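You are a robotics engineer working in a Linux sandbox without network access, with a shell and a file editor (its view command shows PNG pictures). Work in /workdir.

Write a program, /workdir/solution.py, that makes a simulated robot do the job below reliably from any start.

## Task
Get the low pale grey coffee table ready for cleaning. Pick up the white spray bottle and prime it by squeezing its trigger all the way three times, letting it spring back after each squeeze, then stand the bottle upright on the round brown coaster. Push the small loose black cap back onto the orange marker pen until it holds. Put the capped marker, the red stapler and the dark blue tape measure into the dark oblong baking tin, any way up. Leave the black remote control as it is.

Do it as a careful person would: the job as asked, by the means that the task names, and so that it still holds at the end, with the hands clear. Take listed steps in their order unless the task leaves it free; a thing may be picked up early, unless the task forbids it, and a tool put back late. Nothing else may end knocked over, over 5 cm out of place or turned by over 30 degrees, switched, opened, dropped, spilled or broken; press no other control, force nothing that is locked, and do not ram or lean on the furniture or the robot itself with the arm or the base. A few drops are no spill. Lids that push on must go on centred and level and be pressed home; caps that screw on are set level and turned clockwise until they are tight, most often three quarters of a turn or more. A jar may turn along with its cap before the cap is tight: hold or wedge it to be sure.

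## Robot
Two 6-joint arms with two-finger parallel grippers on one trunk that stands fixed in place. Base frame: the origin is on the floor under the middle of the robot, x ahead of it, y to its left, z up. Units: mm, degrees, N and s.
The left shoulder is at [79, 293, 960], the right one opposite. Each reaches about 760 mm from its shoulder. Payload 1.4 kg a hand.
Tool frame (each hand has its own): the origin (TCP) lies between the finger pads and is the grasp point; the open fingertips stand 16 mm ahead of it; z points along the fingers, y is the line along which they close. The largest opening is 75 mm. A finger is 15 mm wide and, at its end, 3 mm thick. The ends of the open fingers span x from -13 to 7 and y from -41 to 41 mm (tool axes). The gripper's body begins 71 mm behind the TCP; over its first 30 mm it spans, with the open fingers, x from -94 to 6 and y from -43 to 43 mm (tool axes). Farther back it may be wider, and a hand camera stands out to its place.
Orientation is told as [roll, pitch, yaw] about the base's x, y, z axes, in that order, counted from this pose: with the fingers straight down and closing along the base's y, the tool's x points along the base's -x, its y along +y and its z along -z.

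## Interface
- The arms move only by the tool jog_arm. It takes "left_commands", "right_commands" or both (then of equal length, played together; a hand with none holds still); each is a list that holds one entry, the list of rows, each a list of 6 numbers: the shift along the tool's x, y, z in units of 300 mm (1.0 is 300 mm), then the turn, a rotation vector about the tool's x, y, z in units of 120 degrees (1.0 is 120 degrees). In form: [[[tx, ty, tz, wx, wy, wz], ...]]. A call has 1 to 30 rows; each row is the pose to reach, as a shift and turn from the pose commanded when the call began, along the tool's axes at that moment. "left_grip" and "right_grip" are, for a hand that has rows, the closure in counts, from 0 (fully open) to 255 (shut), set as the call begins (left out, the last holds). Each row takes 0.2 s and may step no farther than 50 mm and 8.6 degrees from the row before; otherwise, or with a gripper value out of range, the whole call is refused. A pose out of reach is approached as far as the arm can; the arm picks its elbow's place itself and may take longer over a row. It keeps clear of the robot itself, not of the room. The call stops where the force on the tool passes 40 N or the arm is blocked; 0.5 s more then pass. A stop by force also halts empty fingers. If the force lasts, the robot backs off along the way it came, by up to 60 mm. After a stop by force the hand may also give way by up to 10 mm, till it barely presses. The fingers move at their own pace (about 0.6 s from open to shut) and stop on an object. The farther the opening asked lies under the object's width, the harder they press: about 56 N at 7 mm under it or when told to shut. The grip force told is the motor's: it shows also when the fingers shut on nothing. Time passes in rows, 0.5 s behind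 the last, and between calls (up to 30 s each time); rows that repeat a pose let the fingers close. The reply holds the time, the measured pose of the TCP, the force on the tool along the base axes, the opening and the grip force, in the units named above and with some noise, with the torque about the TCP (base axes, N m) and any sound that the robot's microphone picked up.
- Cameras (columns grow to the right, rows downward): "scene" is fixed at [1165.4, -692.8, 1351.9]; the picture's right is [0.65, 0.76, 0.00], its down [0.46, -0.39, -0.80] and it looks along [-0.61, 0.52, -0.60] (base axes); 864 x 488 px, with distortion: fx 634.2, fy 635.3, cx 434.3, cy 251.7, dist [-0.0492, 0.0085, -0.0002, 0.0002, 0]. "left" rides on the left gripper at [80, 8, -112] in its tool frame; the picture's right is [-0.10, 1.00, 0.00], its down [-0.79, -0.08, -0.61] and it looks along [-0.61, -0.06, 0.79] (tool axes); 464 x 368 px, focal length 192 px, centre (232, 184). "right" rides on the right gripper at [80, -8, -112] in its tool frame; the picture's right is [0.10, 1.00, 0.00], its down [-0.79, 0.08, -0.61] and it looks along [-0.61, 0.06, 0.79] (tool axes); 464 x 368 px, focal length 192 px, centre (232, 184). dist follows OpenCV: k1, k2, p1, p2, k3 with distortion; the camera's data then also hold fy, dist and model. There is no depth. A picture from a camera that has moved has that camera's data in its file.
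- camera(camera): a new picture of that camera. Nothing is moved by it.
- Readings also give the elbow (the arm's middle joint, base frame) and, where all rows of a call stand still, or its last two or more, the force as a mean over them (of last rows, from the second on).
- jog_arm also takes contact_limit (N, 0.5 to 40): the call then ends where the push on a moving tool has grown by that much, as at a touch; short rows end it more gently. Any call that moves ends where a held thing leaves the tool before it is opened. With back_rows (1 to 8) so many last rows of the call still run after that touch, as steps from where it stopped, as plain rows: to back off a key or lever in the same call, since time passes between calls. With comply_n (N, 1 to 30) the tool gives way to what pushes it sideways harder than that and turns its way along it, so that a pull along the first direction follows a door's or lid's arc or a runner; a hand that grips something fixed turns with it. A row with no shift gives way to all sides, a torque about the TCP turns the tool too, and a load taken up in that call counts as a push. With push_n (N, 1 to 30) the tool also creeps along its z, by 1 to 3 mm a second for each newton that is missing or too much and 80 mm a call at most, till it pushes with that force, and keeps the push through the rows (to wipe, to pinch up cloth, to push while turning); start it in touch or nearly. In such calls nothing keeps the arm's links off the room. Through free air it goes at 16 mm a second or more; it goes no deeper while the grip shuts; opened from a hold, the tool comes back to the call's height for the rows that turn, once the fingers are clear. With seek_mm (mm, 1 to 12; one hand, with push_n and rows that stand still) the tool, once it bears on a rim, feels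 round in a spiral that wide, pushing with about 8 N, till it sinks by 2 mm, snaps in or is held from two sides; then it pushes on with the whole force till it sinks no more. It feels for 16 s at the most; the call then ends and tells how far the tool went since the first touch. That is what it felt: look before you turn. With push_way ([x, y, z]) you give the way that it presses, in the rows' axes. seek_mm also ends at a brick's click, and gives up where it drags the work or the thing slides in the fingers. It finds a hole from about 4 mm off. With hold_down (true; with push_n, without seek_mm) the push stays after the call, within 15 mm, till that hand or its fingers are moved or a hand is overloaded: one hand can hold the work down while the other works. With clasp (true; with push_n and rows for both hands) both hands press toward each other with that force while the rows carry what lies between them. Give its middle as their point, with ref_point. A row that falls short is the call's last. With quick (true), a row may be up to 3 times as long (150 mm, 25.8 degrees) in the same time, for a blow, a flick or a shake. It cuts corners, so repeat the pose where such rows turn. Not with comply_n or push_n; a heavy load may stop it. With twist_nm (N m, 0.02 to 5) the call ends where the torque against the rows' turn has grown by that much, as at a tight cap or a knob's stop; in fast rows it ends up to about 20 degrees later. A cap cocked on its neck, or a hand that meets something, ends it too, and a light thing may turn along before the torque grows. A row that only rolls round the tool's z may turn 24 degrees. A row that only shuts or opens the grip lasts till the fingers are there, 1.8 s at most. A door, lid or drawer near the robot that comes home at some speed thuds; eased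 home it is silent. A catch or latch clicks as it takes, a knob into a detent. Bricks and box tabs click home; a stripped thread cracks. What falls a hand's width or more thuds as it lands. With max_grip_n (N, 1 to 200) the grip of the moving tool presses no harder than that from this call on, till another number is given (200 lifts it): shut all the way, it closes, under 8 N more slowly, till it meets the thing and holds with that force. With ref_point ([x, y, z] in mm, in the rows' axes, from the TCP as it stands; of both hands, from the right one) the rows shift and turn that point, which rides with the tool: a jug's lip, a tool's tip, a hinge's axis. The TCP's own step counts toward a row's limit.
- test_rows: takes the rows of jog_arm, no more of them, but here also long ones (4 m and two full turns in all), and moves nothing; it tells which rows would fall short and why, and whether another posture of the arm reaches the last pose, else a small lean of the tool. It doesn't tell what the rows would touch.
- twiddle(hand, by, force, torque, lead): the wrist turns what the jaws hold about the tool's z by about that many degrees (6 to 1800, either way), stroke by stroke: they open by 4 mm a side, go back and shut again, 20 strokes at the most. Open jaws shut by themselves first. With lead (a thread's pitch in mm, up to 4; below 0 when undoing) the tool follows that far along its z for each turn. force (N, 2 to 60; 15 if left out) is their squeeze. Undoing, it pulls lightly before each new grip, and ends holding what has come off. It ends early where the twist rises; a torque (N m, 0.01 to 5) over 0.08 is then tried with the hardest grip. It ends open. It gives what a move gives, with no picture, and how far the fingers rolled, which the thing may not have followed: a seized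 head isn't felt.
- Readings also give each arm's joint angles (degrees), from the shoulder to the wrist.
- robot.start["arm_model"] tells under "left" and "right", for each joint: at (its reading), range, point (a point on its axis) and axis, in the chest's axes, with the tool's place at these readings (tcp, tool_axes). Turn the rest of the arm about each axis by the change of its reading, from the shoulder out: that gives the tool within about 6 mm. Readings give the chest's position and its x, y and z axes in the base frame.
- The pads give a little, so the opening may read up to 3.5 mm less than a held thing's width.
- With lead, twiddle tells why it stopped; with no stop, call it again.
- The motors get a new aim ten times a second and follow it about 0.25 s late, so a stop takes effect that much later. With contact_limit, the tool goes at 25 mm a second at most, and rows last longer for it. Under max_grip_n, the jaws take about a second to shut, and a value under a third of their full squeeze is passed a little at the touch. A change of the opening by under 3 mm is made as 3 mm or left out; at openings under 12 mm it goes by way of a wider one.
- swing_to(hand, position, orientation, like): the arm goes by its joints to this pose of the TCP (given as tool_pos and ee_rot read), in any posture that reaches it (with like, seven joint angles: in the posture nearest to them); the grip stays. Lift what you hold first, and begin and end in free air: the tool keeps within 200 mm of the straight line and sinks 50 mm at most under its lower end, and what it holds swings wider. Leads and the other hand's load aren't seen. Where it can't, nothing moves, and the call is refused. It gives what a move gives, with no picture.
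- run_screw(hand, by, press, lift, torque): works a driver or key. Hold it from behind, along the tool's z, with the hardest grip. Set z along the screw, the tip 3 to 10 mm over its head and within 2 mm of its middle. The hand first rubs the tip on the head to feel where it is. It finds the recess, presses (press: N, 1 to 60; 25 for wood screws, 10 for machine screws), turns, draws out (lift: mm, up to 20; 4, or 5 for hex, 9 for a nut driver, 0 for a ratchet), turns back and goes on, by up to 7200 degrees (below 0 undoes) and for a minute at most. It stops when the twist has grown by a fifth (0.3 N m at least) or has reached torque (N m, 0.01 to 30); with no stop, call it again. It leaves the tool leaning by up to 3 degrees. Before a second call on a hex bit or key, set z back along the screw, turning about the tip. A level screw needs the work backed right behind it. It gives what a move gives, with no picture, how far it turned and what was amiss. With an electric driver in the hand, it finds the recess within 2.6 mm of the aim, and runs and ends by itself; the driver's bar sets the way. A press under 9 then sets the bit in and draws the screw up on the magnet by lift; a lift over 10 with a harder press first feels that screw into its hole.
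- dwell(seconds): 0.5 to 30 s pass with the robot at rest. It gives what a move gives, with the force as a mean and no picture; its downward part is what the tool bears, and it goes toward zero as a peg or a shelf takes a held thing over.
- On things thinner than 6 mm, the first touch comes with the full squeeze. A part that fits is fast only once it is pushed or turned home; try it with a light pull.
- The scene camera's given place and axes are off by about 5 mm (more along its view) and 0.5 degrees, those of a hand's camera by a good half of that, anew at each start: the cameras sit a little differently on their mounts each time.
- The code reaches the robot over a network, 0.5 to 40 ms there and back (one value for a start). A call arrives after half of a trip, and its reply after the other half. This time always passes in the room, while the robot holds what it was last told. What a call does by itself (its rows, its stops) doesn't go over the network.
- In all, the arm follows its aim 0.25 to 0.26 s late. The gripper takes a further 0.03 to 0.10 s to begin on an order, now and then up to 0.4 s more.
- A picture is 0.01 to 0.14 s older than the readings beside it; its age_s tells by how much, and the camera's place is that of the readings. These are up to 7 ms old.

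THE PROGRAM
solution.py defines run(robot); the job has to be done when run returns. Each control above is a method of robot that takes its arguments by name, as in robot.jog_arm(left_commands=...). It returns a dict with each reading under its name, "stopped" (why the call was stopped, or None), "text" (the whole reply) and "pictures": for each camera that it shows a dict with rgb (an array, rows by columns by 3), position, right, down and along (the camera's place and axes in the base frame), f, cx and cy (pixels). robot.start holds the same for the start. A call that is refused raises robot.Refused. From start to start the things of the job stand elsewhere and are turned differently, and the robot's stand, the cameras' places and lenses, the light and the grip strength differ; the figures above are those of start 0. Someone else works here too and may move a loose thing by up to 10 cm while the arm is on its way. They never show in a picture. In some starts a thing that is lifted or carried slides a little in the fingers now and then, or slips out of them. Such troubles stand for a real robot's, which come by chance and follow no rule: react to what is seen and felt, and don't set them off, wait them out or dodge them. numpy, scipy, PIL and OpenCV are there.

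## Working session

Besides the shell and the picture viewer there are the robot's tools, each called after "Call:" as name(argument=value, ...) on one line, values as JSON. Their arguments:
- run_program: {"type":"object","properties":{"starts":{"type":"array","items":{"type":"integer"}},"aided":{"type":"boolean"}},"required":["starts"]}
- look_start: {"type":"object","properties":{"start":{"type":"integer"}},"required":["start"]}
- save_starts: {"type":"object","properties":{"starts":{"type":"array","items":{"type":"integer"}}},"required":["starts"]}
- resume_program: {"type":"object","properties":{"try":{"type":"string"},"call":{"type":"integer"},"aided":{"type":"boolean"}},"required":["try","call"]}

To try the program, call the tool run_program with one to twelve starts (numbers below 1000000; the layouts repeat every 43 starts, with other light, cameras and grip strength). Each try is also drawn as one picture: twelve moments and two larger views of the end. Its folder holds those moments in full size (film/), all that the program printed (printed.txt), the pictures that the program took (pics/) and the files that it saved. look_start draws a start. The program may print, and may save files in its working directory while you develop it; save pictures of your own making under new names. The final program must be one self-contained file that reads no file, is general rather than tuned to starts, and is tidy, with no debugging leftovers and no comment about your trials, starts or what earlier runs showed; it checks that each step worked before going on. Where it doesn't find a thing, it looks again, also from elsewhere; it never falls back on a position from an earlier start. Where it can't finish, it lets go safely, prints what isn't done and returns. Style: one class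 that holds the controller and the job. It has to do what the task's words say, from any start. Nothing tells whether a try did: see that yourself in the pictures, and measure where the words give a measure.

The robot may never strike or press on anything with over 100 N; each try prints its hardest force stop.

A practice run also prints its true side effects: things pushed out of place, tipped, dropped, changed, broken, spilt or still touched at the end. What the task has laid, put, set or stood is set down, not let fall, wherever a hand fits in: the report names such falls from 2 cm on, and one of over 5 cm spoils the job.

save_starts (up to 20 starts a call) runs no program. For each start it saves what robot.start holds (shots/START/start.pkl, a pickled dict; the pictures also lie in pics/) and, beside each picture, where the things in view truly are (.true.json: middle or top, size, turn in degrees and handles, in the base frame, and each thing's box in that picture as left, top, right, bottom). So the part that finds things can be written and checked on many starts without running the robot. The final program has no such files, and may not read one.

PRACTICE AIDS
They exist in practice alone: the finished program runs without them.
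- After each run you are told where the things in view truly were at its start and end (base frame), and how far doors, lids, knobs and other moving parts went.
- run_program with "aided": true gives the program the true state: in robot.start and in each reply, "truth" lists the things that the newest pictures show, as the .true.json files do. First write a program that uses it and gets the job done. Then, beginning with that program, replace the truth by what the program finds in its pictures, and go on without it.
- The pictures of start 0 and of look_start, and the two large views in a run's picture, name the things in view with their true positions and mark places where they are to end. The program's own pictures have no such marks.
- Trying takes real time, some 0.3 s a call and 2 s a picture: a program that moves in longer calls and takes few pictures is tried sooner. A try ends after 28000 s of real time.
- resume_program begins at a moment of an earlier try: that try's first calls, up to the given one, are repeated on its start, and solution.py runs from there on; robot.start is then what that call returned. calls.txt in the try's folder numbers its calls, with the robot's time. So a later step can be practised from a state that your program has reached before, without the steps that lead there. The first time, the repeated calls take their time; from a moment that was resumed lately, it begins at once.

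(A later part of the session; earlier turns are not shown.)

```bash
cd /workdir && cat src/e_belief.py
```

```text
PLAIN_THINGS = ("bottle", "stapler", "pen", "coaster", "tin")
FAINT_THINGS = ("tape", "remote", "cap")
SURE_ENOUGH = {"cap": 0.82, "tin": 0.68}
SURVEY = [(330, 350, 0, 0, 0), (440, 280, -10, 12, 0), (400, 150, -50, 8, -40),
          (310, 130, -30, -5, 30)]
CHEST = shift(z=960)
MIDDLE = np.array([360, 0])
STAND_OFF, RELEASE = 75, 14
ATTEMPTS = 8
MOST_PUSH = 30  # N
SLIDING = np.array([1, 5, 1.5, 3, 0.4, 3])
SLACK = 0.25
DOUBTS = {"trunk": [0.5, 1.2, 2.2, 10, 10, 6], ("scene", "mount"): [0.5, 0.5, 0.5, 5, 5, 9]}
for _hand in SIDE:
    DOUBTS[_hand, "offset"] = [2.5] * 6
    DOUBTS[_hand, "slack"] = [SLACK] * 6
    DOUBTS[_hand, "mount"] = [0.25, 0.25, 0.25, 3, 3, 5]


def tool_reading(reply, hand):
    pose = shift(*reply[hand + "_tool_pos"])
    pose[:3, :3] = Rotation.from_euler("xyz", reply[hand + "_ee_rot"], degrees=True).as_matrix()
    return pose @ FINGERS_DOWN


def joint_reading(reply, hand):
    angles, sign = reply[hand + "_joint angles"], -SIDE[hand]
    return np.array([sign * angles[0], angles[1], angles[3], angles[4],
                     sign * (angles[5] - 90), sign * angles[6]])


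def cheapest(options, judge, most, enough=12):
    """The cheapest of the options (cost, details), once a judge has added to their costs.

    The judge sees so many at the most, and none after enough of them passed.
    With none to be judged they count as they are. The cost is infinite if none will do.
    """
    options = sorted(options, key=lambda option: option[0])
    best = options[0] if options and not most else (np.inf, None, None)
    for cost, *details in options[:most]:
        if cost + 0.05 >= best[0] or not enough:
            break
        cost += judge(*details)
        enough -= cost < np.inf
        best = min(best, (cost, *details), key=lambda option: option[0])
    return best


def any_grip(*_):
    """The purpose that every hand and grip serves."""
    return 0


class Job:
    """The controller of the two arms, and the job that it does with them."""

    def __init__(self, robot):
        self.robot = robot
        self.reply = robot.start
        self.slot = {key: slice(6 * i, 6 * i + 6) for i, key in enumerate([*DOUBTS, *SHAPES])}
        self.prior = np.diag(np.r_[np.ravel(list(DOUBTS.values())), np.zeros(6 * len(SHAPES))] ** 2)
        self.error, self.spread = np.zeros(len(self.prior)), self.prior.copy()
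        self.things, self.packed, self.field = {}, {}, None
        self.squeezes, self.corner, self.troubles = 0, None, []
        self.random = np.random.default_rng(0)
        self.mounts = {}
        for camera, picture in robot.start["pictures"].items():
            carrier = tool_reading(robot.start, camera) if camera in SIDE else np.eye(4)
            self.mounts[camera] = inverse(carrier) @ make_view(camera, picture).given
        self.arms = {hand: SimpleNamespace(
            command=tool_reading(robot.start, hand), adrift=True, way=np.zeros(6),
            sag=np.zeros(6), held=None, width=0, mishaps=[]) for hand in SIDE}

    # Where everything is. One Kalman filter holds the errors of the robot's
    # readings and the places of the things, on the table or in a hand.

    def joints(self, hand):
        return joint_reading(self.reply, hand)

    def opening(self, hand):
        return self.reply[hand + "_width"]

    def trunk(self):
        return CHEST @ from_twist(self.error[self.slot["trunk"]]) @ inverse(CHEST)

    def bias(self, hand):
        return self.error[self.slot[hand, "offset"]] + self.error[self.slot[hand, "slack"]]

    def links(self, hand, joints=None):
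        """Where the links and the tool truly are at given joint readings."""
        joints = self.joints(hand) if joints is None else joints
        return self.trunk() @ np.array(link_poses(hand, joints + self.bias(hand)))

    def tool(self, hand):
        """The true pose of a hand; for anything else, the frame of the room."""
        return self.links(hand)[6] if hand in SIDE else np.eye(4)

    def eye(self, camera):
        twist = self.error[self.slot[camera, "mount"]]
        return self.tool(camera) @ self.mounts[camera] @ from_twist(twist)

    def pose(self, name):
        return self.tool(self.things[name].holder) @ self.things[name].pose

    def rates(self, hand, body):
        """How a body that rides on a hand moves with each unknown."""
        rates = np.zeros((6, len(self.error)))
        if hand in SIDE:
            joints = np.array([lever(link, body)[:, axis]
                               for link, (_, axis) in zip(self.links(hand), LINKS)]).T
            rates[:, self.slot[hand, "offset"]] = rates[:, self.slot[hand, "slack"]] = joints
            rates[:, self.slot["trunk"]] = lever(CHEST, body)
        return rates

    def note(self, reply):
        """Takes in new readings. The farther an arm went, the less its old slack tells."""
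        for hand in SIDE:
            went = abs(joint_reading(reply, hand) - self.joints(hand)).sum()
            keep, slot = np.exp(-went / 80) * (1 - 0.08 * ramp(went, 0.3, 2)), self.slot[hand, "slack"]
            self.error[slot] *= keep
            self.spread[slot] *= keep
            self.spread[:, slot] *= keep
            self.spread[slot, slot] += (1 - keep**2) * SLACK**2 * np.eye(6)
        self.reply = reply

    def register(self, name, pose, spread, holder=None):
        """Starts afresh with a thing's pose, in the room or in a hand."""
        slot = self.slot[name]
        self.spread[slot] = self.spread[:, slot] = 0
        self.spread[slot, slot] = spread
        handled = holder is not None or (name in self.things and self.things[name].handled)
        self.things[name] = SimpleNamespace(pose=pose, holder=holder, sightings=0, handled=handled,
                                            lost=False)

    def correct(self, rates, weight, pull):
        gain = self.spread @ rates.T @ np.linalg.inv(
            np.eye(len(pull)) + weight @ rates @ self.spread @ rates.T)
        self.error += gain @ pull
        self.spread -= gain @ weight @ rates @ self.spread
        self.spread = (self.spread + self.spread.T) / 2
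        for name, thing in self.things.items():
            thing.pose = thing.pose @ from_twist(self.error[self.slot[name]])
            self.error[self.slot[name]] = 0

    def clear_view(self, view, name):
        """The pixels where nothing else that is known gets in the way of a thing."""
        back = inverse(self.eye(view.camera))
        covers, neighbours = [(placed(back, TRUNK)[0], 10)], []
        for hand in SIDE:
            parts = arm_shape(back @ self.links(hand), self.opening(hand))
            if hand == view.camera:
                covers += [(part, 0.7) for part in [parts[4], *parts[-6:]]]
            elif name in self.things and self.things[name].holder == hand:
                covers += [(part, 1) for part in parts[-6::3]]
                neighbours += [(part, 4) for part in parts[:-6] + parts[-5:-3] + parts[-2:]]
            else:
                covers += [(part, 10) for part in parts[:-6]] + [(part, 3) for part in parts[-6:]]
        poses = {other: self.pose(other) for other in self.things if other != name}
        poses.update({other: self.pose("tin") @ pose for other, pose in self.packed.items()})
        for other, pose in poses.items():
            (covers if other == "pen" else neighbours).extend(
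                (part, 1.5) for part in placed(back @ pose, SHAPES[other]))
        # What lies behind a thing matters only if the thing has no strong colour.
        faint = SHAPES[name][MAIN_PART.get(name, 0)].colour in ("dark", "brown")
        depth = (back @ self.pose(name))[2, 3] if name in self.things and not faint else np.inf
        covers += [(part, margin) for part, margin in neighbours if part.centre[2] < depth]
        clear = clear_of(view, covers)
        if view.camera in SIDE:
            clear[290:] = False
        return clear

    def match(self, view, name, shape=None):
        """Fits a known thing to a picture: True if it is there, False if it is
        plainly not, None if the picture doesn't tell."""
        thing, pose, eye = self.things[name], self.pose(name), self.eye(view.camera)
        rates = self.rates(thing.holder, pose) - self.rates(view.camera, pose)
        rates[:, self.slot[name]] += np.eye(6)
        rates[:, self.slot[view.camera, "mount"]] -= lever(eye, pose)
        fit = fit_shape(view, shape or SHAPES[name], inverse(eye) @ pose,
                        rates @ self.spread @ rates.T, self.clear_view(view, name), name)
        LOG('match', view.camera, name, fit and (round(fit.quality,2), round(fit.shown,2), round(fit.surprise,1)))  #DEV
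        if not fit or fit.shown < 0.3:
            return None
        if fit.quality > 0.8 - 0.25 * fit.shown and fit.surprise < 20:
            self.correct(rates, fit.weight, fit.pull)
            thing.sightings, thing.lost = thing.sightings + 1, False
            return True
        return False if fit.shown > 0.6 and (fit.quality < 0.45 or fit.surprise > 20) else None

    def match_fingers(self, view):
        """Learns from a hand's own fingers how its camera sits."""
        eye, tool = self.eye(view.camera), self.tool(view.camera)
        rates = np.zeros((6, len(self.error)))
        rates[:, self.slot[view.camera, "mount"]] = -lever(eye, tool)
        fit = fit_shape(view, fingers(self.opening(view.camera)), inverse(eye) @ tool,
                        rates @ self.spread @ rates.T, clear_of(view, []))
        LOG('match', view.camera, 'fingers', fit and (round(fit.quality,2), round(fit.shown,2), round(fit.surprise,1)))  #DEV
        if fit and fit.quality > 0.85 and fit.surprise < 20:
            self.correct(rates, fit.weight, fit.pull)

    def seek(self, view, name, within):
        """Searches a picture for a thing on the table, round where it last was."""
        known = self.things.get(name)
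        rests = RESTS[name] if known and known.handled else RESTS[name][:1]
        near, within = (self.pose(name)[:2, 3], within) if known else (0, np.inf)
        clear = self.clear_view(view, name)
        score, pose = search(view, self.eye(view.camera), name, rests, clear, near, within)
        LOG('seek', view.camera, name, round(score,2), None if pose is None else (pose[:3,3].round(), round(heading(pose[:2,0]+pose[:2,2]))))  #DEV
        self.score = score  #DEV
        if known and score > 0.5:
            pose = min(pose @ turn(Z, range(0, 360, SYMMETRY.get(name, 360))),
                       key=lambda twin: apart(twin, known.pose)[1])
            known.lost = known.lost and np.max(apart(pose, known.pose)) > 12
        if score < SURE_ENOUGH.get(name, 0.72):
            return False
        self.register(name, pose, on_table(pose, 12, 6))
        self.match(view, name)
        return True

    def find_nib(self, view):
        """Turns the lying pen end for end if a close picture shows its black nib at the butt."""
        pose = self.pose("pen")
        ends = carry(inverse(self.eye(view.camera)) @ pose, [57.5 * Z, -66.5 * Z])
        pixels = project(view, ends)
        nib, butt = look_up(view, view.maps, COLOURS.index("dark"), pixels)
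        LOG('nib', round(float(nib - butt), 2), ends[:, 2].max().round(), look_up(view, self.clear_view(view, "pen")[None], 0, pixels))  #DEV
        if (ends[:, 2].max() < 330 and butt > nib + 0.5
                and look_up(view, self.clear_view(view, "pen")[None], 0, pixels).all()):
            pose = spun(pose @ shift(z=-9), 180)
            self.register("pen", pose, on_table(pose, 4, 2))

    def study(self, view, within=180):
        """Updates every thing in a picture and returns the names of those seen.

        One that is plainly not at its place is sought within a distance of it.
        """
        verdicts = dict.fromkeys(self.things)
        for _ in range(2):
            for name in SHAPES:
                if name in verdicts and not verdicts[name]:
                    verdicts[name] = self.match(view, name)
            if not any(verdicts.values()):
                break
        for name, verdict in verdicts.items():
            if verdict is False and within and not self.things[name].holder:
                self.things[name].lost = True
                verdicts[name] = self.seek(view, name, within)
        if verdicts.get("pen") and not self.things["pen"].holder:
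            self.find_nib(view)
        return {name for name, verdict in verdicts.items() if verdict}
```

```bash
cd /workdir && cat src/f_motion.py
```

```text
    # Moving the arms.

    def readings_for(self, hand, poses):
        """The joint readings at which a tool is truly at one or many poses."""
        return joints_for(hand, inverse(self.trunk()) @ poses) - self.bias(hand)

    def solve(self, hand, pose, excess=0):
        """The joint readings for a pose; None if it is out of reach."""
        joints = self.readings_for(hand, pose)
        return joints if np.all((LOWEST - excess <= joints) & (joints <= HIGHEST + excess)) else None

    def solids(self, name, pose=None):
        pose = self.pose(name) if pose is None else pose
        return placed(pose, TIN_WALLS if name == "tin" else SHAPES[name])

    def obstacles(self, *without):
        """The trunk, and the arms and things but for those named and what they hold."""
        parts = list(TRUNK)
        for hand in SIDE.keys() - without:
            parts += arm_shape(self.links(hand), self.opening(hand))
        for name, thing in self.things.items():
            if name not in without and thing.holder not in without:
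                parts += self.solids(name)
        for name, pose in self.packed.items():
            parts += self.solids(name, self.pose("tin") @ pose)
        return parts

    def load(self, hand):
        """The parts that a hand carries, in its own axes."""
        return [part for name, thing in self.things.items() if thing.holder == hand
                for part in self.solids(name, thing.pose)]

    def room(self, hand, joints, opening, obstacles, load=(), credit=8):
        """How far an arm and its load stay from the obstacles and the table.

        Fingers and load may go down to the table; they count as higher by a credit.
        """
        links = self.links(hand, joints)
        arm, load = arm_shape(links, opening)[1:], placed(links[6], load)
        heights = np.array([part.points[:, 2].min() - TABLE for part in arm + load])
        heights[len(arm) - 6:] += credit
        return min(gap(arm + load, obstacles), heights.min())

    def leeway(self, aims):
        """How far apart the robot's controller takes the arms to be at commanded joints."""
        shapes = {hand: arm_shape(link_poses(hand, aims[hand] if hand in aims else self.aim(hand)),
                                  self.opening(hand)) for hand in SIDE}
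        return min(gap(*shapes.values()), *(gap(shapes[hand][1:], TRUNK) for hand in aims))

    def mishap(self, hand, what, joints=None):
        """Returns the error for a mishap, and has later plans avoid the arm's posture."""
        self.arms[hand].mishaps.append(self.joints(hand) if joints is None else joints)
        return RuntimeError(what)

    def aim(self, hand):
        return joints_for(hand, self.arms[hand].command)

    def send(self, commands, **options):
        """Plays lists of commanded poses, one for each moving hand; returns any stop."""
        rows = {}
        for hand, poses in commands.items():
            back = inverse(self.arms[hand].command)
            twists = np.array([to_twist(back @ pose) for pose in poses])
            rows[hand + "_commands"] = [np.c_[twists[:, 3:] / 300, twists[:, :3] / 120].tolist()]
        if max(np.abs(row).max() for row in rows.values()) > 0.03:
            verdict = self.robot.test_rows(**rows)["text"]
            if "would fall short" in verdict:
                LOG(verdict[:600])  #DEV
                raise self.mishap(hand, "the arm can't follow its path", joints_for(hand, poses[-1]))
        self.note(self.robot.jog_arm(**rows, **options))
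        stopped = self.reply["stopped"] or ("out of reach" in self.reply["text"] and "out of reach")
        for hand, poses in commands.items():
            arm = self.arms[hand]
            arm.command = tool_reading(self.reply, hand) if stopped else poses[-1]
            arm.adrift = arm.adrift or bool(stopped)
        if stopped: LOG('STOP', stopped, [l for l in self.reply['text'].split('\n') if 'reach' in l])  #DEV
        self.check_holds()
        return stopped

    def drive(self, hand, path, pace, **options):
        """Takes an arm along a path of joint readings, pace mm a row; returns any stop.

        The command leads the path by the joints' friction, by the load and by
        the sag that was left after the last move.
        """
        arm, aims = self.arms[hand], []
        middle = carry(self.things[arm.held].pose, 80 * Z * (arm.held == "bottle")) if arm.held else 0 * Z
        for before, joints in zip(path, path[1:]):
            arm.way = np.where(abs(joints - before) > 0.08, np.sign(joints - before), arm.way)
            links = self.links(hand, joints)
            weight = WEIGHTS.get(arm.held, 0) * Z
            bearing = yielding(links, carry(links[6], middle), weight)
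            aims.append(joints + arm.sag + bearing + FRICTION * arm.way)
        poses = paced([arm.command] + [tool_at(hand, aim) for aim in aims], pace)
        poses.append(poses[-1])
        turned = sum(angle for _, angle in map(apart, poses, poses[1:]))
        for chunk in np.array_split(poses, int(max(len(poses) / 30.5, turned / 130)) + 1):
            stopped = self.send({hand: chunk}, **options)
            if stopped:
                arm.way = np.zeros(6)
                return stopped
        print(json.dumps([hand,arm.held,*[x.tolist() for x in (path[0],path[-1],aims[-1],self.joints(hand),arm.way,yielding(links, carry(links[6], middle), Z))],self.reply['t']]),file=open('drive.txt','a'))  #DEV
        arm.sag = np.clip(arm.sag + path[-1] - self.joints(hand), -MOST_SAG, MOST_SAG)
        return None

    def line(self, hand, goal, pace=20, **options):
        """Takes a tool straight to a pose; returns any stop."""
        path = [self.solve(hand, pose, 3) for pose in between(self.tool(hand), goal, 10)]
        if any(joints is None for joints in path):
            raise self.mishap(hand, "a pose is out of reach")
        return self.drive(hand, [self.joints(hand)] + path, pace, **options)

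    def glide(self, hand, goal, pace=20, within=np.inf):
        """Takes a tool straight through free air, and corrects it till it is near enough."""
        for _ in range(4):
            stopped = self.line(hand, goal, pace)
            distance, angle = apart(self.tool(hand), goal)
            LOG('glide', hand, round(distance,1), round(angle,1))  #DEV
            if stopped or (distance < within and angle < within / 2):
                break
        if stopped or distance > within + 4 + WEIGHTS.get(self.arms[hand].held, 0):
            raise self.mishap(hand, "the arm met something")

    def relax(self, hand):
        """Commands an arm to where it is, so that it neither bears nor presses."""
        arm = self.arms[hand]
        arm.sag = arm.way = np.zeros(6)
        self.send({hand: paced([arm.command, tool_at(hand, self.joints(hand))], 15)[-30:]})

    def route(self, hand, goal, margin):
        """A path of joint readings that keeps a margin from everything, or None.

        Near its ends the path may be as close to things as the ends are.
        """
        start, obstacles, load = self.joints(hand), self.obstacles(hand), self.load(hand)
        level = self.arms[hand].held == "bottle" and all(
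            (self.links(hand, joints)[6] @ self.things["bottle"].pose)[2, 2] > 0.95 for joints in (start, goal))

        def room(joints):
            if level and not self.stays_level(hand, joints):
                return -99
            return min(self.room(hand, joints, self.opening(hand), obstacles, load),
                       self.leeway({hand: joints}) + 15)

        ends = [(joints, room(joints)) for joints in (start, goal)]

        def spare(joints):
            return room(joints) - min(
                margin, *(free - 4 + margin / 160 * travel(end, joints) for end, free in ends))

        @functools.cache
        def is_free(i, j):
            a, b, along = stops[i], stops[j], 10
            while along < travel(a, b):
                free = spare(a + (b - a) * along / travel(a, b))
                if free < 0:
                    return False
                along += 8 + free
            return True

        stops = [self.solve(hand, pose) for end in (start, goal) for way in (40, 90, 160)
                 for tool in [self.links(hand, end)[6]]
                 for pose in (shift(z=way) @ tool, tool @ shift(z=-way))]
        for centre in [start, goal, (start + goal) / 2, parked(hand)] * 9:
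            stops.append(np.clip(centre + self.random.normal([0, -15, 5, 0, 0, 0], 18), LOWEST, HIGHEST))
        stops = [self.levelled(hand, stop) if level else stop for stop in stops if stop is not None]
        stops = [start, goal] + [stop for stop in stops if stop is not None and spare(stop) > 0]
        queue, reached = [(0, (0,))], set()
        while queue:
            cost, way = heapq.heappop(queue)
            if way[-1] in reached or (way[1:] and not is_free(*way[-2:])):
                continue
            if way[-1] == 1:
                return [start] + [joints for i, j in zip(way, way[1:]) for joints in np.linspace(
                    stops[i], stops[j], int(travel(stops[i], stops[j]) / 15) + 2)[1:]]
            reached.add(way[-1])
            here = stops[way[-1]]
            for i, stop in enumerate(stops):
                detour = travel(here, stop) + travel(stop, goal) - travel(here, goal)
                heapq.heappush(queue, (cost + detour + 25 * (i != 1), (*way, i)))
        return None

    def stays_level(self, hand, joints):
        """Whether a hand at these joint readings leans much as it does now."""
        return self.links(hand, joints)[6][2, :3] @ self.tool(hand)[2, :3] > np.cos(20 * RAD)

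    def levelled(self, hand, joints):
        """Joint readings near given ones at which the held thing is upright."""
        pose, grip = self.links(hand, joints)[6], self.hold(hand).pose
        thing = pose @ inverse(grip)
        upright = turn(Z, heading(thing[:2, 0])) @ grip
        return self.solve(hand, shift(*pose[:3, 3] - upright[:3, 3]) @ upright)

    def move(self, hand, goal):
        """Takes an arm through free air to a pose, or to given joint readings."""
        arm = self.arms[hand]
        goal = self.solve(hand, goal, 2) if goal.ndim == 2 else goal
        if goal is None:
            raise RuntimeError("a pose is out of reach")
        if arm.adrift and self.room(hand, self.joints(hand), self.opening(hand),
                                    self.obstacles(hand), self.load(hand)) > 20:
            self.anchor(hand)
        path = self.route(hand, goal, 28) or self.route(hand, goal, 20) or self.route(hand, goal, 10)
        if not path:
            raise self.mishap(hand, "no free path", goal)
        if self.drive(hand, path, 28 if arm.held else 42):
            raise RuntimeError("the arm met something")

    def anchor(self, hand):
        """Makes the robot's commanded pose, vague after a stop, the one on record."""
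        arm = self.arms[hand]
        angles = Rotation.from_matrix((arm.command @ FINGERS_DOWN)[:3, :3]).as_euler("xyz", degrees=True)
        try:
            self.note(self.robot.swing_to(
                hand=hand, position=arm.command[:3, 3].tolist(), orientation=angles.tolist(),
                like=list(self.reply[hand + "_joint angles"])))
            arm.adrift = False
        except self.robot.Refused as refusal:
            LOG('anchor refused', refusal)  #DEV
            arm.adrift = True

    def park(self, hand):
        if travel(self.joints(hand), parked(hand)) > 60:
            self.move(hand, parked(hand))

    def outlying(self, places):
        """How far places (x, y) are outside the field where things may be laid."""
        return np.maximum((places @ self.field[:, :2].T + self.field[:, 2]).max(axis=1), 0)

    def make_way(self, hand, goal, margin=60):
        """Takes an arm out of the other's way to given joint readings. A load stays over the table."""
        if not self.arms[hand].held or goal is None:
            return self.park(hand)
        other, tool, load = OTHER[hand], self.tool(hand), self.load(hand)
        obstacles = self.obstacles(hand)
        swept = [part for joints in np.linspace(self.joints(other), goal, 4)
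                 for part in arm_shape(self.links(other, joints), 75)]
        places = box(range(280, 560, 40), range(-480, 481, 40), (TABLE + 110, TABLE + 190, TABLE + 290))
        poses = np.array([shift(*place - tool[:3, 3]) @ spun(tool, spin)
                          for place in places for spin in (-60, -30, 0, 30, 60)])
        postures = self.readings_for(hand, poses)
        costs = strain(hand, postures) + self.outlying(poses[:, :2, 3]) / 30

        def judge(joints):
            parts = arm_shape(self.links(hand, joints), 14) + placed(self.links(hand, joints)[6], load)
            free = gap(parts, swept, margin) >= margin and self.room(hand, joints, 14, obstacles, load) > 35
            return 0 if free else np.inf

        cost, joints = cheapest([(cost + travel(self.joints(hand), joints) / 300, joints)
                                 for cost, joints in zip(costs, postures) if cost < np.inf], judge, 1000, 1)[:2]
        return self.move(hand, joints if cost < np.inf else parked(hand))

    def set_grip(self, hand, opening, force=200):
        counts = int(np.clip(round(255 * (1 - opening / 75)), 0, 255))
        self.send({hand: [self.arms[hand].command] * 2}, max_grip_n=force, **{hand + "_grip": counts})

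    def wait(self, seconds):
        self.note(self.robot.dwell(seconds=seconds))
        self.check_holds()

    def check_holds(self):
        """Raises if a thing has left the fingers; it is then sought under the hand."""
        for hand, arm in self.arms.items():
            if arm.held and self.opening(hand) < arm.width - 5:
                name = arm.held
                self.let_go(hand, 60)
                self.things[name].lost = True
                raise RuntimeError(f"the {name} slipped from the fingers")

    def let_go(self, hand, doubt):
        """Notes that what a hand held now rests on the table."""
        arm = self.arms[hand]
        pose = settled(arm.held, self.pose(arm.held))
        if arm.held == "bottle" and np.linalg.norm((pose - self.pose("coaster"))[:2, 3]) < 30:
            pose = shift(z=6) @ pose
        self.register(arm.held, pose, on_table(pose, doubt, doubt))
        arm.held, arm.sag = None, np.zeros(6)

    # Looking.

    def picture(self, camera):
        return make_view(camera, self.robot.camera(camera=camera)["pictures"][camera])

    def look(self, camera):
        """Takes a picture and returns the names of the things seen in it."""
        view = self.picture(camera)
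        seen = self.study(view)
        SHOW(self, view)  #DEV
        return seen

    def survey(self):
        """Looks over the table with all cameras, to find the things and the robot's errors."""
        for hand in SIDE:
            self.anchor(hand)
            self.set_grip(hand, 75)
            self.glide(hand, shift(z=max(10, 830 - self.tool(hand)[2, 3])) @ self.tool(hand), 40)
            self.park(hand)
        shots = [(self.reply, self.picture("scene"))]
        for hand, side in SIDE.items():
            for x, y, yaw, tilt, roll in SURVEY:
                self.move(hand, aimed((x, y * side, 820), yaw * side, tilt, roll * side))
                shots.append((self.reply, self.picture(hand)))
            self.park(hand)
        SAVE('shots', shots)  #DEV
        self.digest(shots)
        if len(self.things) < 4:
            raise RuntimeError("too few things show on the table")
        self.chart_table(shots)

    def chart_table(self, shots):
        """Notes the field where things may be laid: among the things, and on bare
        table between the arms, well away from its edges."""
        now, votes = self.reply, 0
        grid = np.stack(np.meshgrid(np.arange(100, 700, 10), np.arange(-400, 400, 10),
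                                    [TABLE]), axis=-1)[:, :, 0]
        for self.reply, view in shots:
            seen = carry(inverse(self.eye(view.camera)), grid)
            pixels = np.clip(project(view, seen), -10, 2000)
            usable = look_up(view, self.clear_view(view, "tin")[None], 0, pixels) & (seen[..., 2] > 40)
            votes = votes + usable * (sample(view.pale, pixels) - 0.6)
        self.reply = now
        bare = grid[minimum_filter(votes, 17, mode="constant") > 0]
        SAVE('votes', votes)  #DEV
        self.field = ConvexHull([*bare[:, :2], *(self.pose(name)[:2, 3] for name in self.things)]).equations

    def digest(self, shots):
        """Goes over the survey's pictures three times, each time from better guesses."""
        now = self.reply
        for wanted in (PLAIN_THINGS, PLAIN_THINGS, ()):
            if not wanted:
                for name in PLAIN_THINGS + FAINT_THINGS:
                    self.elect(name, shots)
            self.spread += 0.1 * self.prior
            for name, thing in self.things.items():
                self.register(name, thing.pose, on_table(thing.pose, 6, 3))
            for reply, view in shots:
                self.note(reply)
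                if view.camera in SIDE:
                    self.match_fingers(view)
                self.study(view, 0)
                for name in wanted:
                    if name not in self.things:
                        self.seek(view, name, np.inf)
                if not wanted: SHOW(self, view)  #DEV
            LOG('sightings', {n: t.sightings for n, t in self.things.items()})  #DEV
            if wanted:
                self.things = {name: thing for name, thing in self.things.items() if thing.sightings > 1}
        self.note(now)

    def elect(self, name, shots):
        """Of the poses that single pictures suggest for a thing, takes the one that all support best."""
        poses, views = [self.things.pop(name).pose] if name in self.things else [], []
        for self.reply, view in shots:
            eye, clear = self.eye(view.camera), self.clear_view(view, name)
            views.append((view, inverse(eye), clear))
            score, pose = search(view, eye, name, RESTS[name][:1], clear, 0, np.inf)
            if score > 0.62 and all(np.max(apart(pose, known)) > 8 for known in poses):
                poses.append(pose)

        def support(pose):
            spread = on_table(pose, 3.5, 2) + np.diag([0.5, 0.5, 0.5, 2, 2, 2])
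            fits = [(view, back, clear, fit_shape(view, SHAPES[name], back @ pose, spread, clear, name))
                    for view, back, clear in views]
            return sum(fit.shown * (likeness(view, name, back @ pose, fit, clear) - 0.6)
                       for view, back, clear, fit in fits if fit and fit.shown > 0.4)

        votes = [support(pose) for pose in poses]
        LOG('elect', name, [(round(v,2), *p[:2,3].round(), round(heading(p[:2,0]+p[:2,2]))) for v,p in zip(votes,poses)])  #DEV
        if max(votes, default=0) > 0.2:
            pose = poses[np.argmax(votes)]
            self.register(name, pose, on_table(pose, 6, 3))

    def viewpoints(self, hand, name):
        """Tool poses to look for a thing from: first on its last place, then on all the table."""
        poses = [aimed((x, y * SIDE[hand], 820), yaw * SIDE[hand], tilt, roll * SIDE[hand])
                 for x, y, yaw, tilt, roll in SURVEY]
        if name in self.things:
            place = self.pose(name)[:3, 3]
            yaw = heading(place - arm_base(hand))
            near = [aimed(place, yaw + swing, tilt) @ shift(x=-50, z=-back)
                    for swing in (0, 35, -35) for back, tilt in ((170, 10), (200, 35), (330, 25))]
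            near = [pose for pose in near if np.isfinite(self.reach(hand, pose)[0]) and self.room(
                hand, self.readings_for(hand, pose), 75, self.obstacles(hand)) > 45 and (
                name != "bottle" or pose[2, 3] > TABLE + 300)]
            poses = near[::2][:3] + poses
        return poses

    def find(self, name):
        """Looks for a thing that isn't where it was, from more and more places."""
        def shows(camera):
            view = self.picture(camera)
            found = name in self.study(view) or self.seek(view, name, np.inf)
            SHOW(self, view, 'find ' + name)  #DEV
            return found

        if name in self.things:
            self.wait(1.5)
        self.withdraw()
        place = self.pose(name)[:3, 3] if name in self.things else np.zeros(3)
        for hand in sorted(SIDE, key=lambda hand: np.linalg.norm(place - arm_base(hand))):
            if not self.arms[hand].held:
                self.set_grip(hand, 75)
                for pose in self.viewpoints(hand, name):
                    self.make_way(OTHER[hand], self.solve(hand, pose))
                    self.move(hand, pose)
                    if shows(hand):
                        return
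                self.park(hand)
                if shows("scene"):
                    return
        raise RuntimeError(f"the {name} can't be found")

    def locate(self, *names):
        """Finds those of the named things whose place isn't known."""
        for name in names:
            if name not in self.things or self.things[name].lost:
                self.find(name)
```

```bash
cd /workdir && cat src/g_handling.py src/h_bottle.py
```

```text
    # Planning. A purpose is a function that tells what it costs to do a step with
    # a hand and a grip, after checking so many ways of doing it against the
    # obstacles (with 0, by reach alone). What can't be done costs infinitely much.

    def reach(self, hand, poses):
        """What it costs an arm to work at each of some poses, and to draw back or rise from it."""
        poses = np.reshape(poses, (-1, 4, 4))
        postures = [self.readings_for(hand, near)
                    for near in (poses, poses @ shift(z=-STAND_OFF), shift(z=25) @ poses)]
        return 0.7 * sum(strain(hand, joints) for joints in postures) + self.distrust(hand, postures[0])

    def distrust(self, hand, postures):
        """A cost for postures near those in which an arm had a mishap."""
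        return sum(2 * np.exp(-(np.nan_to_num(travel(postures, joints)) / 130) ** 2)
                   for joints in self.arms[hand].mishaps)

    def crowding(self, hand, pose, opening, obstacles, load=()):
        """What it costs to work at a pose as near to the obstacles as it is."""
        room = self.room(hand, self.readings_for(hand, pose), opening, obstacles, load, 16)
        if room > 0:
            back = self.readings_for(hand, pose @ shift(z=-STAND_OFF))
            room = min(room, self.room(hand, back, opening, obstacles, (), 16))
        return 4 * ramp(room, 16, 0) ** 2 if room > 0 else np.inf

    def taker(self, name, rest, purpose, *without):
        """A function that finds the best way (cost, hand, grip) to take a thing at a pose."""
        obstacles, known = self.obstacles(name, *SIDE, *without), {}

        def serves(hand, grip, most):
            key = hand, grip.pose.tobytes(), most
            if key not in known:
                known[key] = purpose(hand, grip, most)
            return known[key]

        def best(pose, most=400):
            def judge(hand, grip):
                swept = [] if np.allclose(grip.pose, grip.entry) else self.solids(name, inverse(grip.pose))
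                cost = self.crowding(hand, pose @ grip.entry, grip.opening, obstacles, swept)
                return cost + serves(hand, grip, 20) - serves(hand, grip, 0) if cost < np.inf else cost

            return cheapest([(cost + grip.cost + serves(hand, grip, 0), hand, grip)
                             for hand, arm in self.arms.items() if arm.held in (None, name)
                             for cost, grip in zip(self.reach(hand, pose @ entries), grips(name, rest))
                             if cost < np.inf], judge, most)

        entries = np.reshape([grip.entry for grip in grips(name, rest)], (-1, 4, 4))
        return best

    def lays(self, hand, grip, name, costs, poses, most, *onto):
        """The cheapest of some poses to lay a thing at: the cost and the pose."""
        costs = costs + self.reach(hand, poses @ grip.pose)
        obstacles = most and self.obstacles(name, *SIDE, *onto)
        load = most and self.solids(name, inverse(grip.pose))
        return cheapest(zip(costs, poses), lambda pose: self.crowding(
            hand, pose @ grip.pose, grip.width + RELEASE, obstacles, load), most, most // 5 + 1)[:2]

    def best_take(self, name, purpose, *without):
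        """The best way (cost, hand, grip) to take a thing where it is, with some others gone."""
        pose = self.pose(name)
        return self.taker(name, way_of_resting(name, pose), purpose, *without)(pose)

    def spots(self, name, kept_free):
        """Poses on the table where a thing has room."""
        others = self.obstacles(name, *SIDE) + list(kept_free)
        grid = box(np.arange(200, 720, 30), np.arange(-480, 481, 30), (0,))
        grid = grid[self.outlying(grid[:, :2]) < 10]
        poses = [shift(*place) @ turn(Z, yaw) @ RESTS[name][0]
                 for place in grid for yaw in range(0, 1 if name == "cap" else 360, 20)]
        poses = [poses[i] for i in self.random.permutation(len(poses))[:1200]]
        return np.array([pose for pose in poses if gap(self.solids(name, pose), others, 25) >= 25])

    def waypoint(self, hand, name, purpose, kept_free=()):
        """Where to lay a held thing so that a hand can take it for a purpose, or
        failing that, well within reach."""
        grip, here = self.hold(hand), self.pose(name)[:2, 3]
        taker, spots = self.taker(name, 0, purpose), self.spots(name, kept_free)
        costs = self.reach(hand, spots @ grip.pose) + np.linalg.norm(spots[:, :2, 3] - here, axis=1) / 200
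        costs = [cost + taker(pose, 0)[0] if cost < np.inf else cost for cost, pose in zip(costs, spots)]
        cost, pose = cheapest(zip(costs, spots), lambda pose: (
            taker(pose, 20)[0] + self.lays(hand, grip, name, 0, pose[None], 1)[0]), 100)[:2]
        if cost == np.inf:
            costs = np.linalg.norm(spots[:, :2, 3] - MIDDLE, axis=1) / 40
            cost, pose = self.lays(hand, grip, name, costs, spots, 60)
        if cost == np.inf:
            raise RuntimeError(f"no free place for the {name}")
        return pose

    # Taking and laying down.

    def hold(self, hand):
        """The grip that a hand has on its load."""
        arm = self.arms[hand]
        return Grip(inverse(self.things[arm.held].pose), None, arm.width, 0, 0)

    def loosen(self, name):
        """Allows for a thing's having moved on the table, or slid in the fingers."""
        thing = self.things[name]
        if thing.holder:
            rates = lever(np.eye(4), thing.pose)
            self.register(name, thing.pose, rates * SLIDING**2 @ rates.T, thing.holder)
        else:
            self.register(name, settled(name, thing.pose), on_table(settled(name, thing.pose), 10, 5))

    def confirm(self, camera, name):
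        """Looks at a thing; raises unless it and its neighbours are about where they were."""
        before = {other: self.pose(other) for other, thing in self.things.items() if not thing.lost}
        if name not in self.look(camera) or any(self.things[other].lost for other in before):
            self.look("scene")
        if self.things[name].lost:
            raise RuntimeError(f"the {name} was not where it had been")
        for other, pose in before.items():
            distance, angle = apart(pose, self.pose(other))
            near = apart(self.pose(name), self.pose(other))[0] < 250
            if (distance > 25 and near) or (other == name and angle > 15):
                self.wait(2.5)
                self.look(camera)
                raise RuntimeError(f"the {other} has been moved")

    def check_way(self, hand, pose, opening, *without):
        """Raises if something has got in the way of a tool at a pose."""
        joints = self.solve(hand, pose, 3)
        if joints is None or self.room(hand, joints, opening, self.obstacles(hand, *without),
                                       self.load(hand), 16) < -2.5:
            raise RuntimeError("the hand has no room")

    def check_load(self, hand):
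        """Looks how a thing now sits in a hand."""
        self.loosen(self.arms[hand].held)
        self.look("scene")
        self.look(hand)

    def take(self, name, hand, grip):
        self.make_way(OTHER[hand], self.solve(hand, self.pose(name) @ grip.entry))
        self.set_grip(hand, grip.opening)
        self.move(hand, self.pose(name) @ grip.entry @ shift(z=-STAND_OFF))
        self.loosen(name)
        for back, pace, within in ((38, 12, 3), (18, 8, 1.8)):
            self.confirm(hand, name)
            self.check_way(hand, self.pose(name) @ grip.entry, grip.opening, name)
            self.glide(hand, self.pose(name) @ grip.entry @ shift(z=-back), pace, within)
        self.line(hand, self.pose(name) @ grip.entry, 5)
        held = inverse(self.tool(hand)) @ self.pose(name) @ grip.entry @ inverse(grip.pose)
        LOG('take', name, hand, 'off', to_twist(held @ grip.pose), 'grip', to_twist(grip.pose).round())  #DEV
        if apart(held, inverse(grip.pose))[0] > 7:
            raise self.mishap(hand, f"the fingers didn't get round the {name}")
        self.things[name].handled = True
        self.set_grip(hand, 0)
        LOG('width', self.opening(hand), grip.width, self.reply[hand+'_grip_force'])  #DEV
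        if abs(self.opening(hand) + 1 - grip.width) > 5:
            self.set_grip(hand, grip.opening)
            raise self.mishap(hand, f"the fingers missed the {name}")
        held = shift(y=-held[1, 3]) @ held
        self.register(name, held, np.zeros((6, 6)), hand)
        self.loosen(name)
        self.arms[hand].held, self.arms[hand].width = name, self.opening(hand)
        self.glide(hand, shift(z=25) @ self.tool(hand), 8, 10)
        self.look(hand)

    def lay(self, hand, target, base=None):
        """Sets a held thing down at a pose, which is given in the axes of a base if there is one."""
        arm, name = self.arms[hand], self.arms[hand].held

        def above(height):
            frame = self.pose(base) if base else np.eye(4)
            return shift(z=height) @ frame @ target @ inverse(self.things[name].pose)

        self.make_way(OTHER[hand], self.solve(hand, above(0)))
        self.move(hand, above(85 if base == "tin" else 25))
        before = above(0)
        self.check_load(hand)
        if (base and self.things[base].lost) or apart(before, above(0))[0] > 25:
            raise RuntimeError(f"the {base or name} has moved")
        self.check_way(hand, above(0), arm.width + RELEASE, "coaster" if base == "coaster" else name)
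        self.glide(hand, above(12), 10, 3)
        self.line(hand, above(-4), 4)
        LOG('lay', name, hand, 'off', to_twist(inverse(above(0)) @ self.tool(hand)))  #DEV
        if self.tool(hand)[2, 3] > above(18)[2, 3]:
            raise self.mishap(hand, f"the {name} met something on its way down")
        self.relax(hand)
        self.let_go(hand, 6)
        self.set_grip(hand, arm.width + RELEASE)
        self.glide(hand, self.tool(hand) @ shift(z=-STAND_OFF), 12)

    def clear_beside(self, name):
        """Moves aside one of the job's loose things that keeps the hands from another."""
        for other in ("pen", "cap", "marker", "stapler", "tape"):
            if other != name and other in self.things and not self.things[other].holder:
                cost, hand, grip = self.best_take(name, any_grip, other)
                cost, *choice = self.best_take(other, any_grip) if cost < np.inf else (cost,)
                if cost < np.inf:
                    joints = self.readings_for(hand, self.pose(name) @ grip.entry)
                    kept_free = arm_shape(self.links(hand, joints), 75)
                    self.take(other, *choice)
                    return self.lay(choice[0], self.waypoint(choice[0], other, any_grip, kept_free))
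        raise RuntimeError(f"no way to get hold of the {name}")

    def ready(self, name, purpose):
        """Shifts a thing on the table till a hand can take it for a purpose; returns hand and grip."""
        for _ in range(5):
            holder = self.things[name].holder
            if holder:
                self.lay(holder, self.waypoint(holder, name, purpose))
                self.look(holder)
            cost, *choice = self.best_take(name, purpose)
            LOG('ready', name, round(cost,2))  #DEV
            if cost < np.inf:
                return choice
            cost, *choice = self.best_take(name, any_grip)
            if cost < np.inf:
                self.take(name, *choice)
            elif any(arm.held for arm in self.arms.values()):
                self.empty_hands()
            else:
                self.clear_beside(name)
        raise RuntimeError(f"no good way to hold the {name}")

    def empty_hands(self):
        """Lays whatever the hands hold on the table."""
        for hand, arm in self.arms.items():
            if arm.held:
                self.lay(hand, self.waypoint(hand, arm.held, any_grip))

    def serves(self, name, purpose):
        """Whether a thing is held in a way that serves a purpose."""
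        holder = self.things[name].holder
        return holder and purpose(holder, self.hold(holder), 60) < np.inf

    def fetch(self, name, purpose):
        """Gets a thing into a hand in a way that serves a purpose; returns the hand."""
        if not self.serves(name, purpose):
            self.take(name, *self.ready(name, purpose))
        return self.things[name].holder
    # The bottle: one hand holds its head, the other pinches trigger and collar.

    def on_coaster(self, hand, grip, most):
        """The cost and the pose of standing the bottle on the coaster."""
        return self.lays(hand, grip, "bottle", 0, self.pose("coaster") @ shift(z=6) @ YAWS, most, "coaster")

    def squeezer(self):
        """A function that finds, for a hand and its grip, the best way to work the trigger:
        the cost, the bottle's pose, and the other hand's pose in the bottle's axes."""
        obstacles, here = self.obstacles("bottle", *SIDE), self.pose("bottle")[:3, 3]
        places = [place for place in box(range(330, 640, 30), range(-210, 211, 30), (TABLE + 50, TABLE + 105))
                  if gap([solid(None, ring(0, 56) + place, ring(270, 56) + place)], obstacles) > 25]
        poses = np.concatenate([shift(*place) @ YAWS for place in places] * len(PINCHES))
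        pinches = np.repeat(PINCHES, len(poses) // len(PINCHES), axis=0)
        costs = np.linalg.norm((poses[:, :3, 3] - here) * [1, 1, 3], axis=1) / 300
        costs = {hand: costs + self.outlying(poses[:, :2, 3]) / 40 + self.reach(OTHER[hand], poses @ pinches)
                 for hand in SIDE}

        def best(hand, grip, most):
            def judge(pose, pinch):
                other, joints = OTHER[hand], self.readings_for(hand, pose @ grip.pose)
                if min(self.leeway({hand: joints, other: self.readings_for(other, pose @ pinch @ shift(z=-back))})
                       for back in (0, STAND_OFF)) < 8:
                    return np.inf
                holder = arm_shape(self.links(hand, joints), grip.width)
                return (self.crowding(hand, pose @ grip.pose, grip.width, obstacles)
                        + self.crowding(other, pose @ pinch, 75, obstacles + holder))

            some = np.flatnonzero(costs[hand] < np.inf)
            sums = costs[hand][some] + self.reach(hand, poses[some] @ grip.pose)
            return cheapest([(sums[i], poses[some[i]], pinches[some[i]])
                             for i in np.argsort(sums)[:1 + 8 * most]], judge, 8 * most, most // 5 + 1)

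        return best

    def squeeze(self, hand, pinch, force):
        """Pinches the trigger once and lets it spring back; returns whether it went all the way."""
        self.loosen("bottle")
        self.confirm(hand, "bottle")
        self.glide(hand, self.pose("bottle") @ pinch, 8, 2)
        self.set_grip(hand, 0, force)
        heard = self.reply["text"]
        self.wait(0.8)
        home = "click" in heard + self.reply["text"] or SQUEEZED - 7 < self.opening(hand) < SQUEEZED
        LOG('squeezed', self.opening(hand), home)  #DEV
        self.squeezes += home
        self.set_grip(hand, 75)
        self.wait(0.8)
        return home

    def prime_bottle(self):
        if self.squeezes >= 3:
            return
        self.locate("bottle", "coaster")
        squeezer = self.squeezer()
        hand = self.fetch("bottle", lambda hand, grip, most: np.inf if grip.pose[2, 3] < 235 else (
            squeezer(hand, grip, most)[0] / 2 + min(self.on_coaster(hand, grip, most)[0], 5)))
        other, (cost, pose, pinch) = OTHER[hand], self.squeezer()(hand, self.hold(hand), 80)
        LOG('squeeze plan', round(cost,2), pose is not None and pose[:3,3])  #DEV
        if cost == np.inf:
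            raise RuntimeError("no place to work the trigger")
        self.park(other)
        self.set_grip(other, 75)
        self.move(hand, pose @ self.hold(hand).pose)
        self.check_load(hand)
        self.glide(hand, pose @ self.hold(hand).pose, 10, 5)
        self.move(other, self.pose("bottle") @ pinch @ shift(z=-STAND_OFF))
        self.confirm(other, "bottle")
        self.glide(other, self.pose("bottle") @ pinch @ shift(z=-35), 8, 2)
        while self.squeezes < 3:
            if not (self.squeeze(other, pinch, PINCH_FORCE) or self.squeeze(other, pinch, 200)):
                raise self.mishap(other, "the trigger doesn't go all the way")
        self.glide(other, self.tool(other) @ shift(z=-STAND_OFF), 12)

    def bottle_stands(self):
        """Whether the bottle stands free, upright and on the middle of the coaster."""
        x, y = (inverse(self.pose("coaster")) @ self.pose("bottle"))[:2, 3]
        return not self.things["bottle"].holder and np.hypot(x, y) < 18 and self.pose("bottle")[2, 2] > 0.99

    def stand_bottle(self):
        self.locate("bottle", "coaster")
        if not self.bottle_stands():
            hand = self.fetch("bottle", lambda *way: self.on_coaster(*way)[0])
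            self.park(OTHER[hand])
            self.check_load(hand)
            cost, pose = self.on_coaster(hand, self.hold(hand), 60)
            if cost == np.inf:
                raise RuntimeError("the coaster is out of reach")
            self.lay(hand, inverse(self.pose("coaster")) @ pose, "coaster")
            self.confirm(hand, "bottle")
        if not self.bottle_stands():
            raise RuntimeError("the bottle isn't on the coaster")
```

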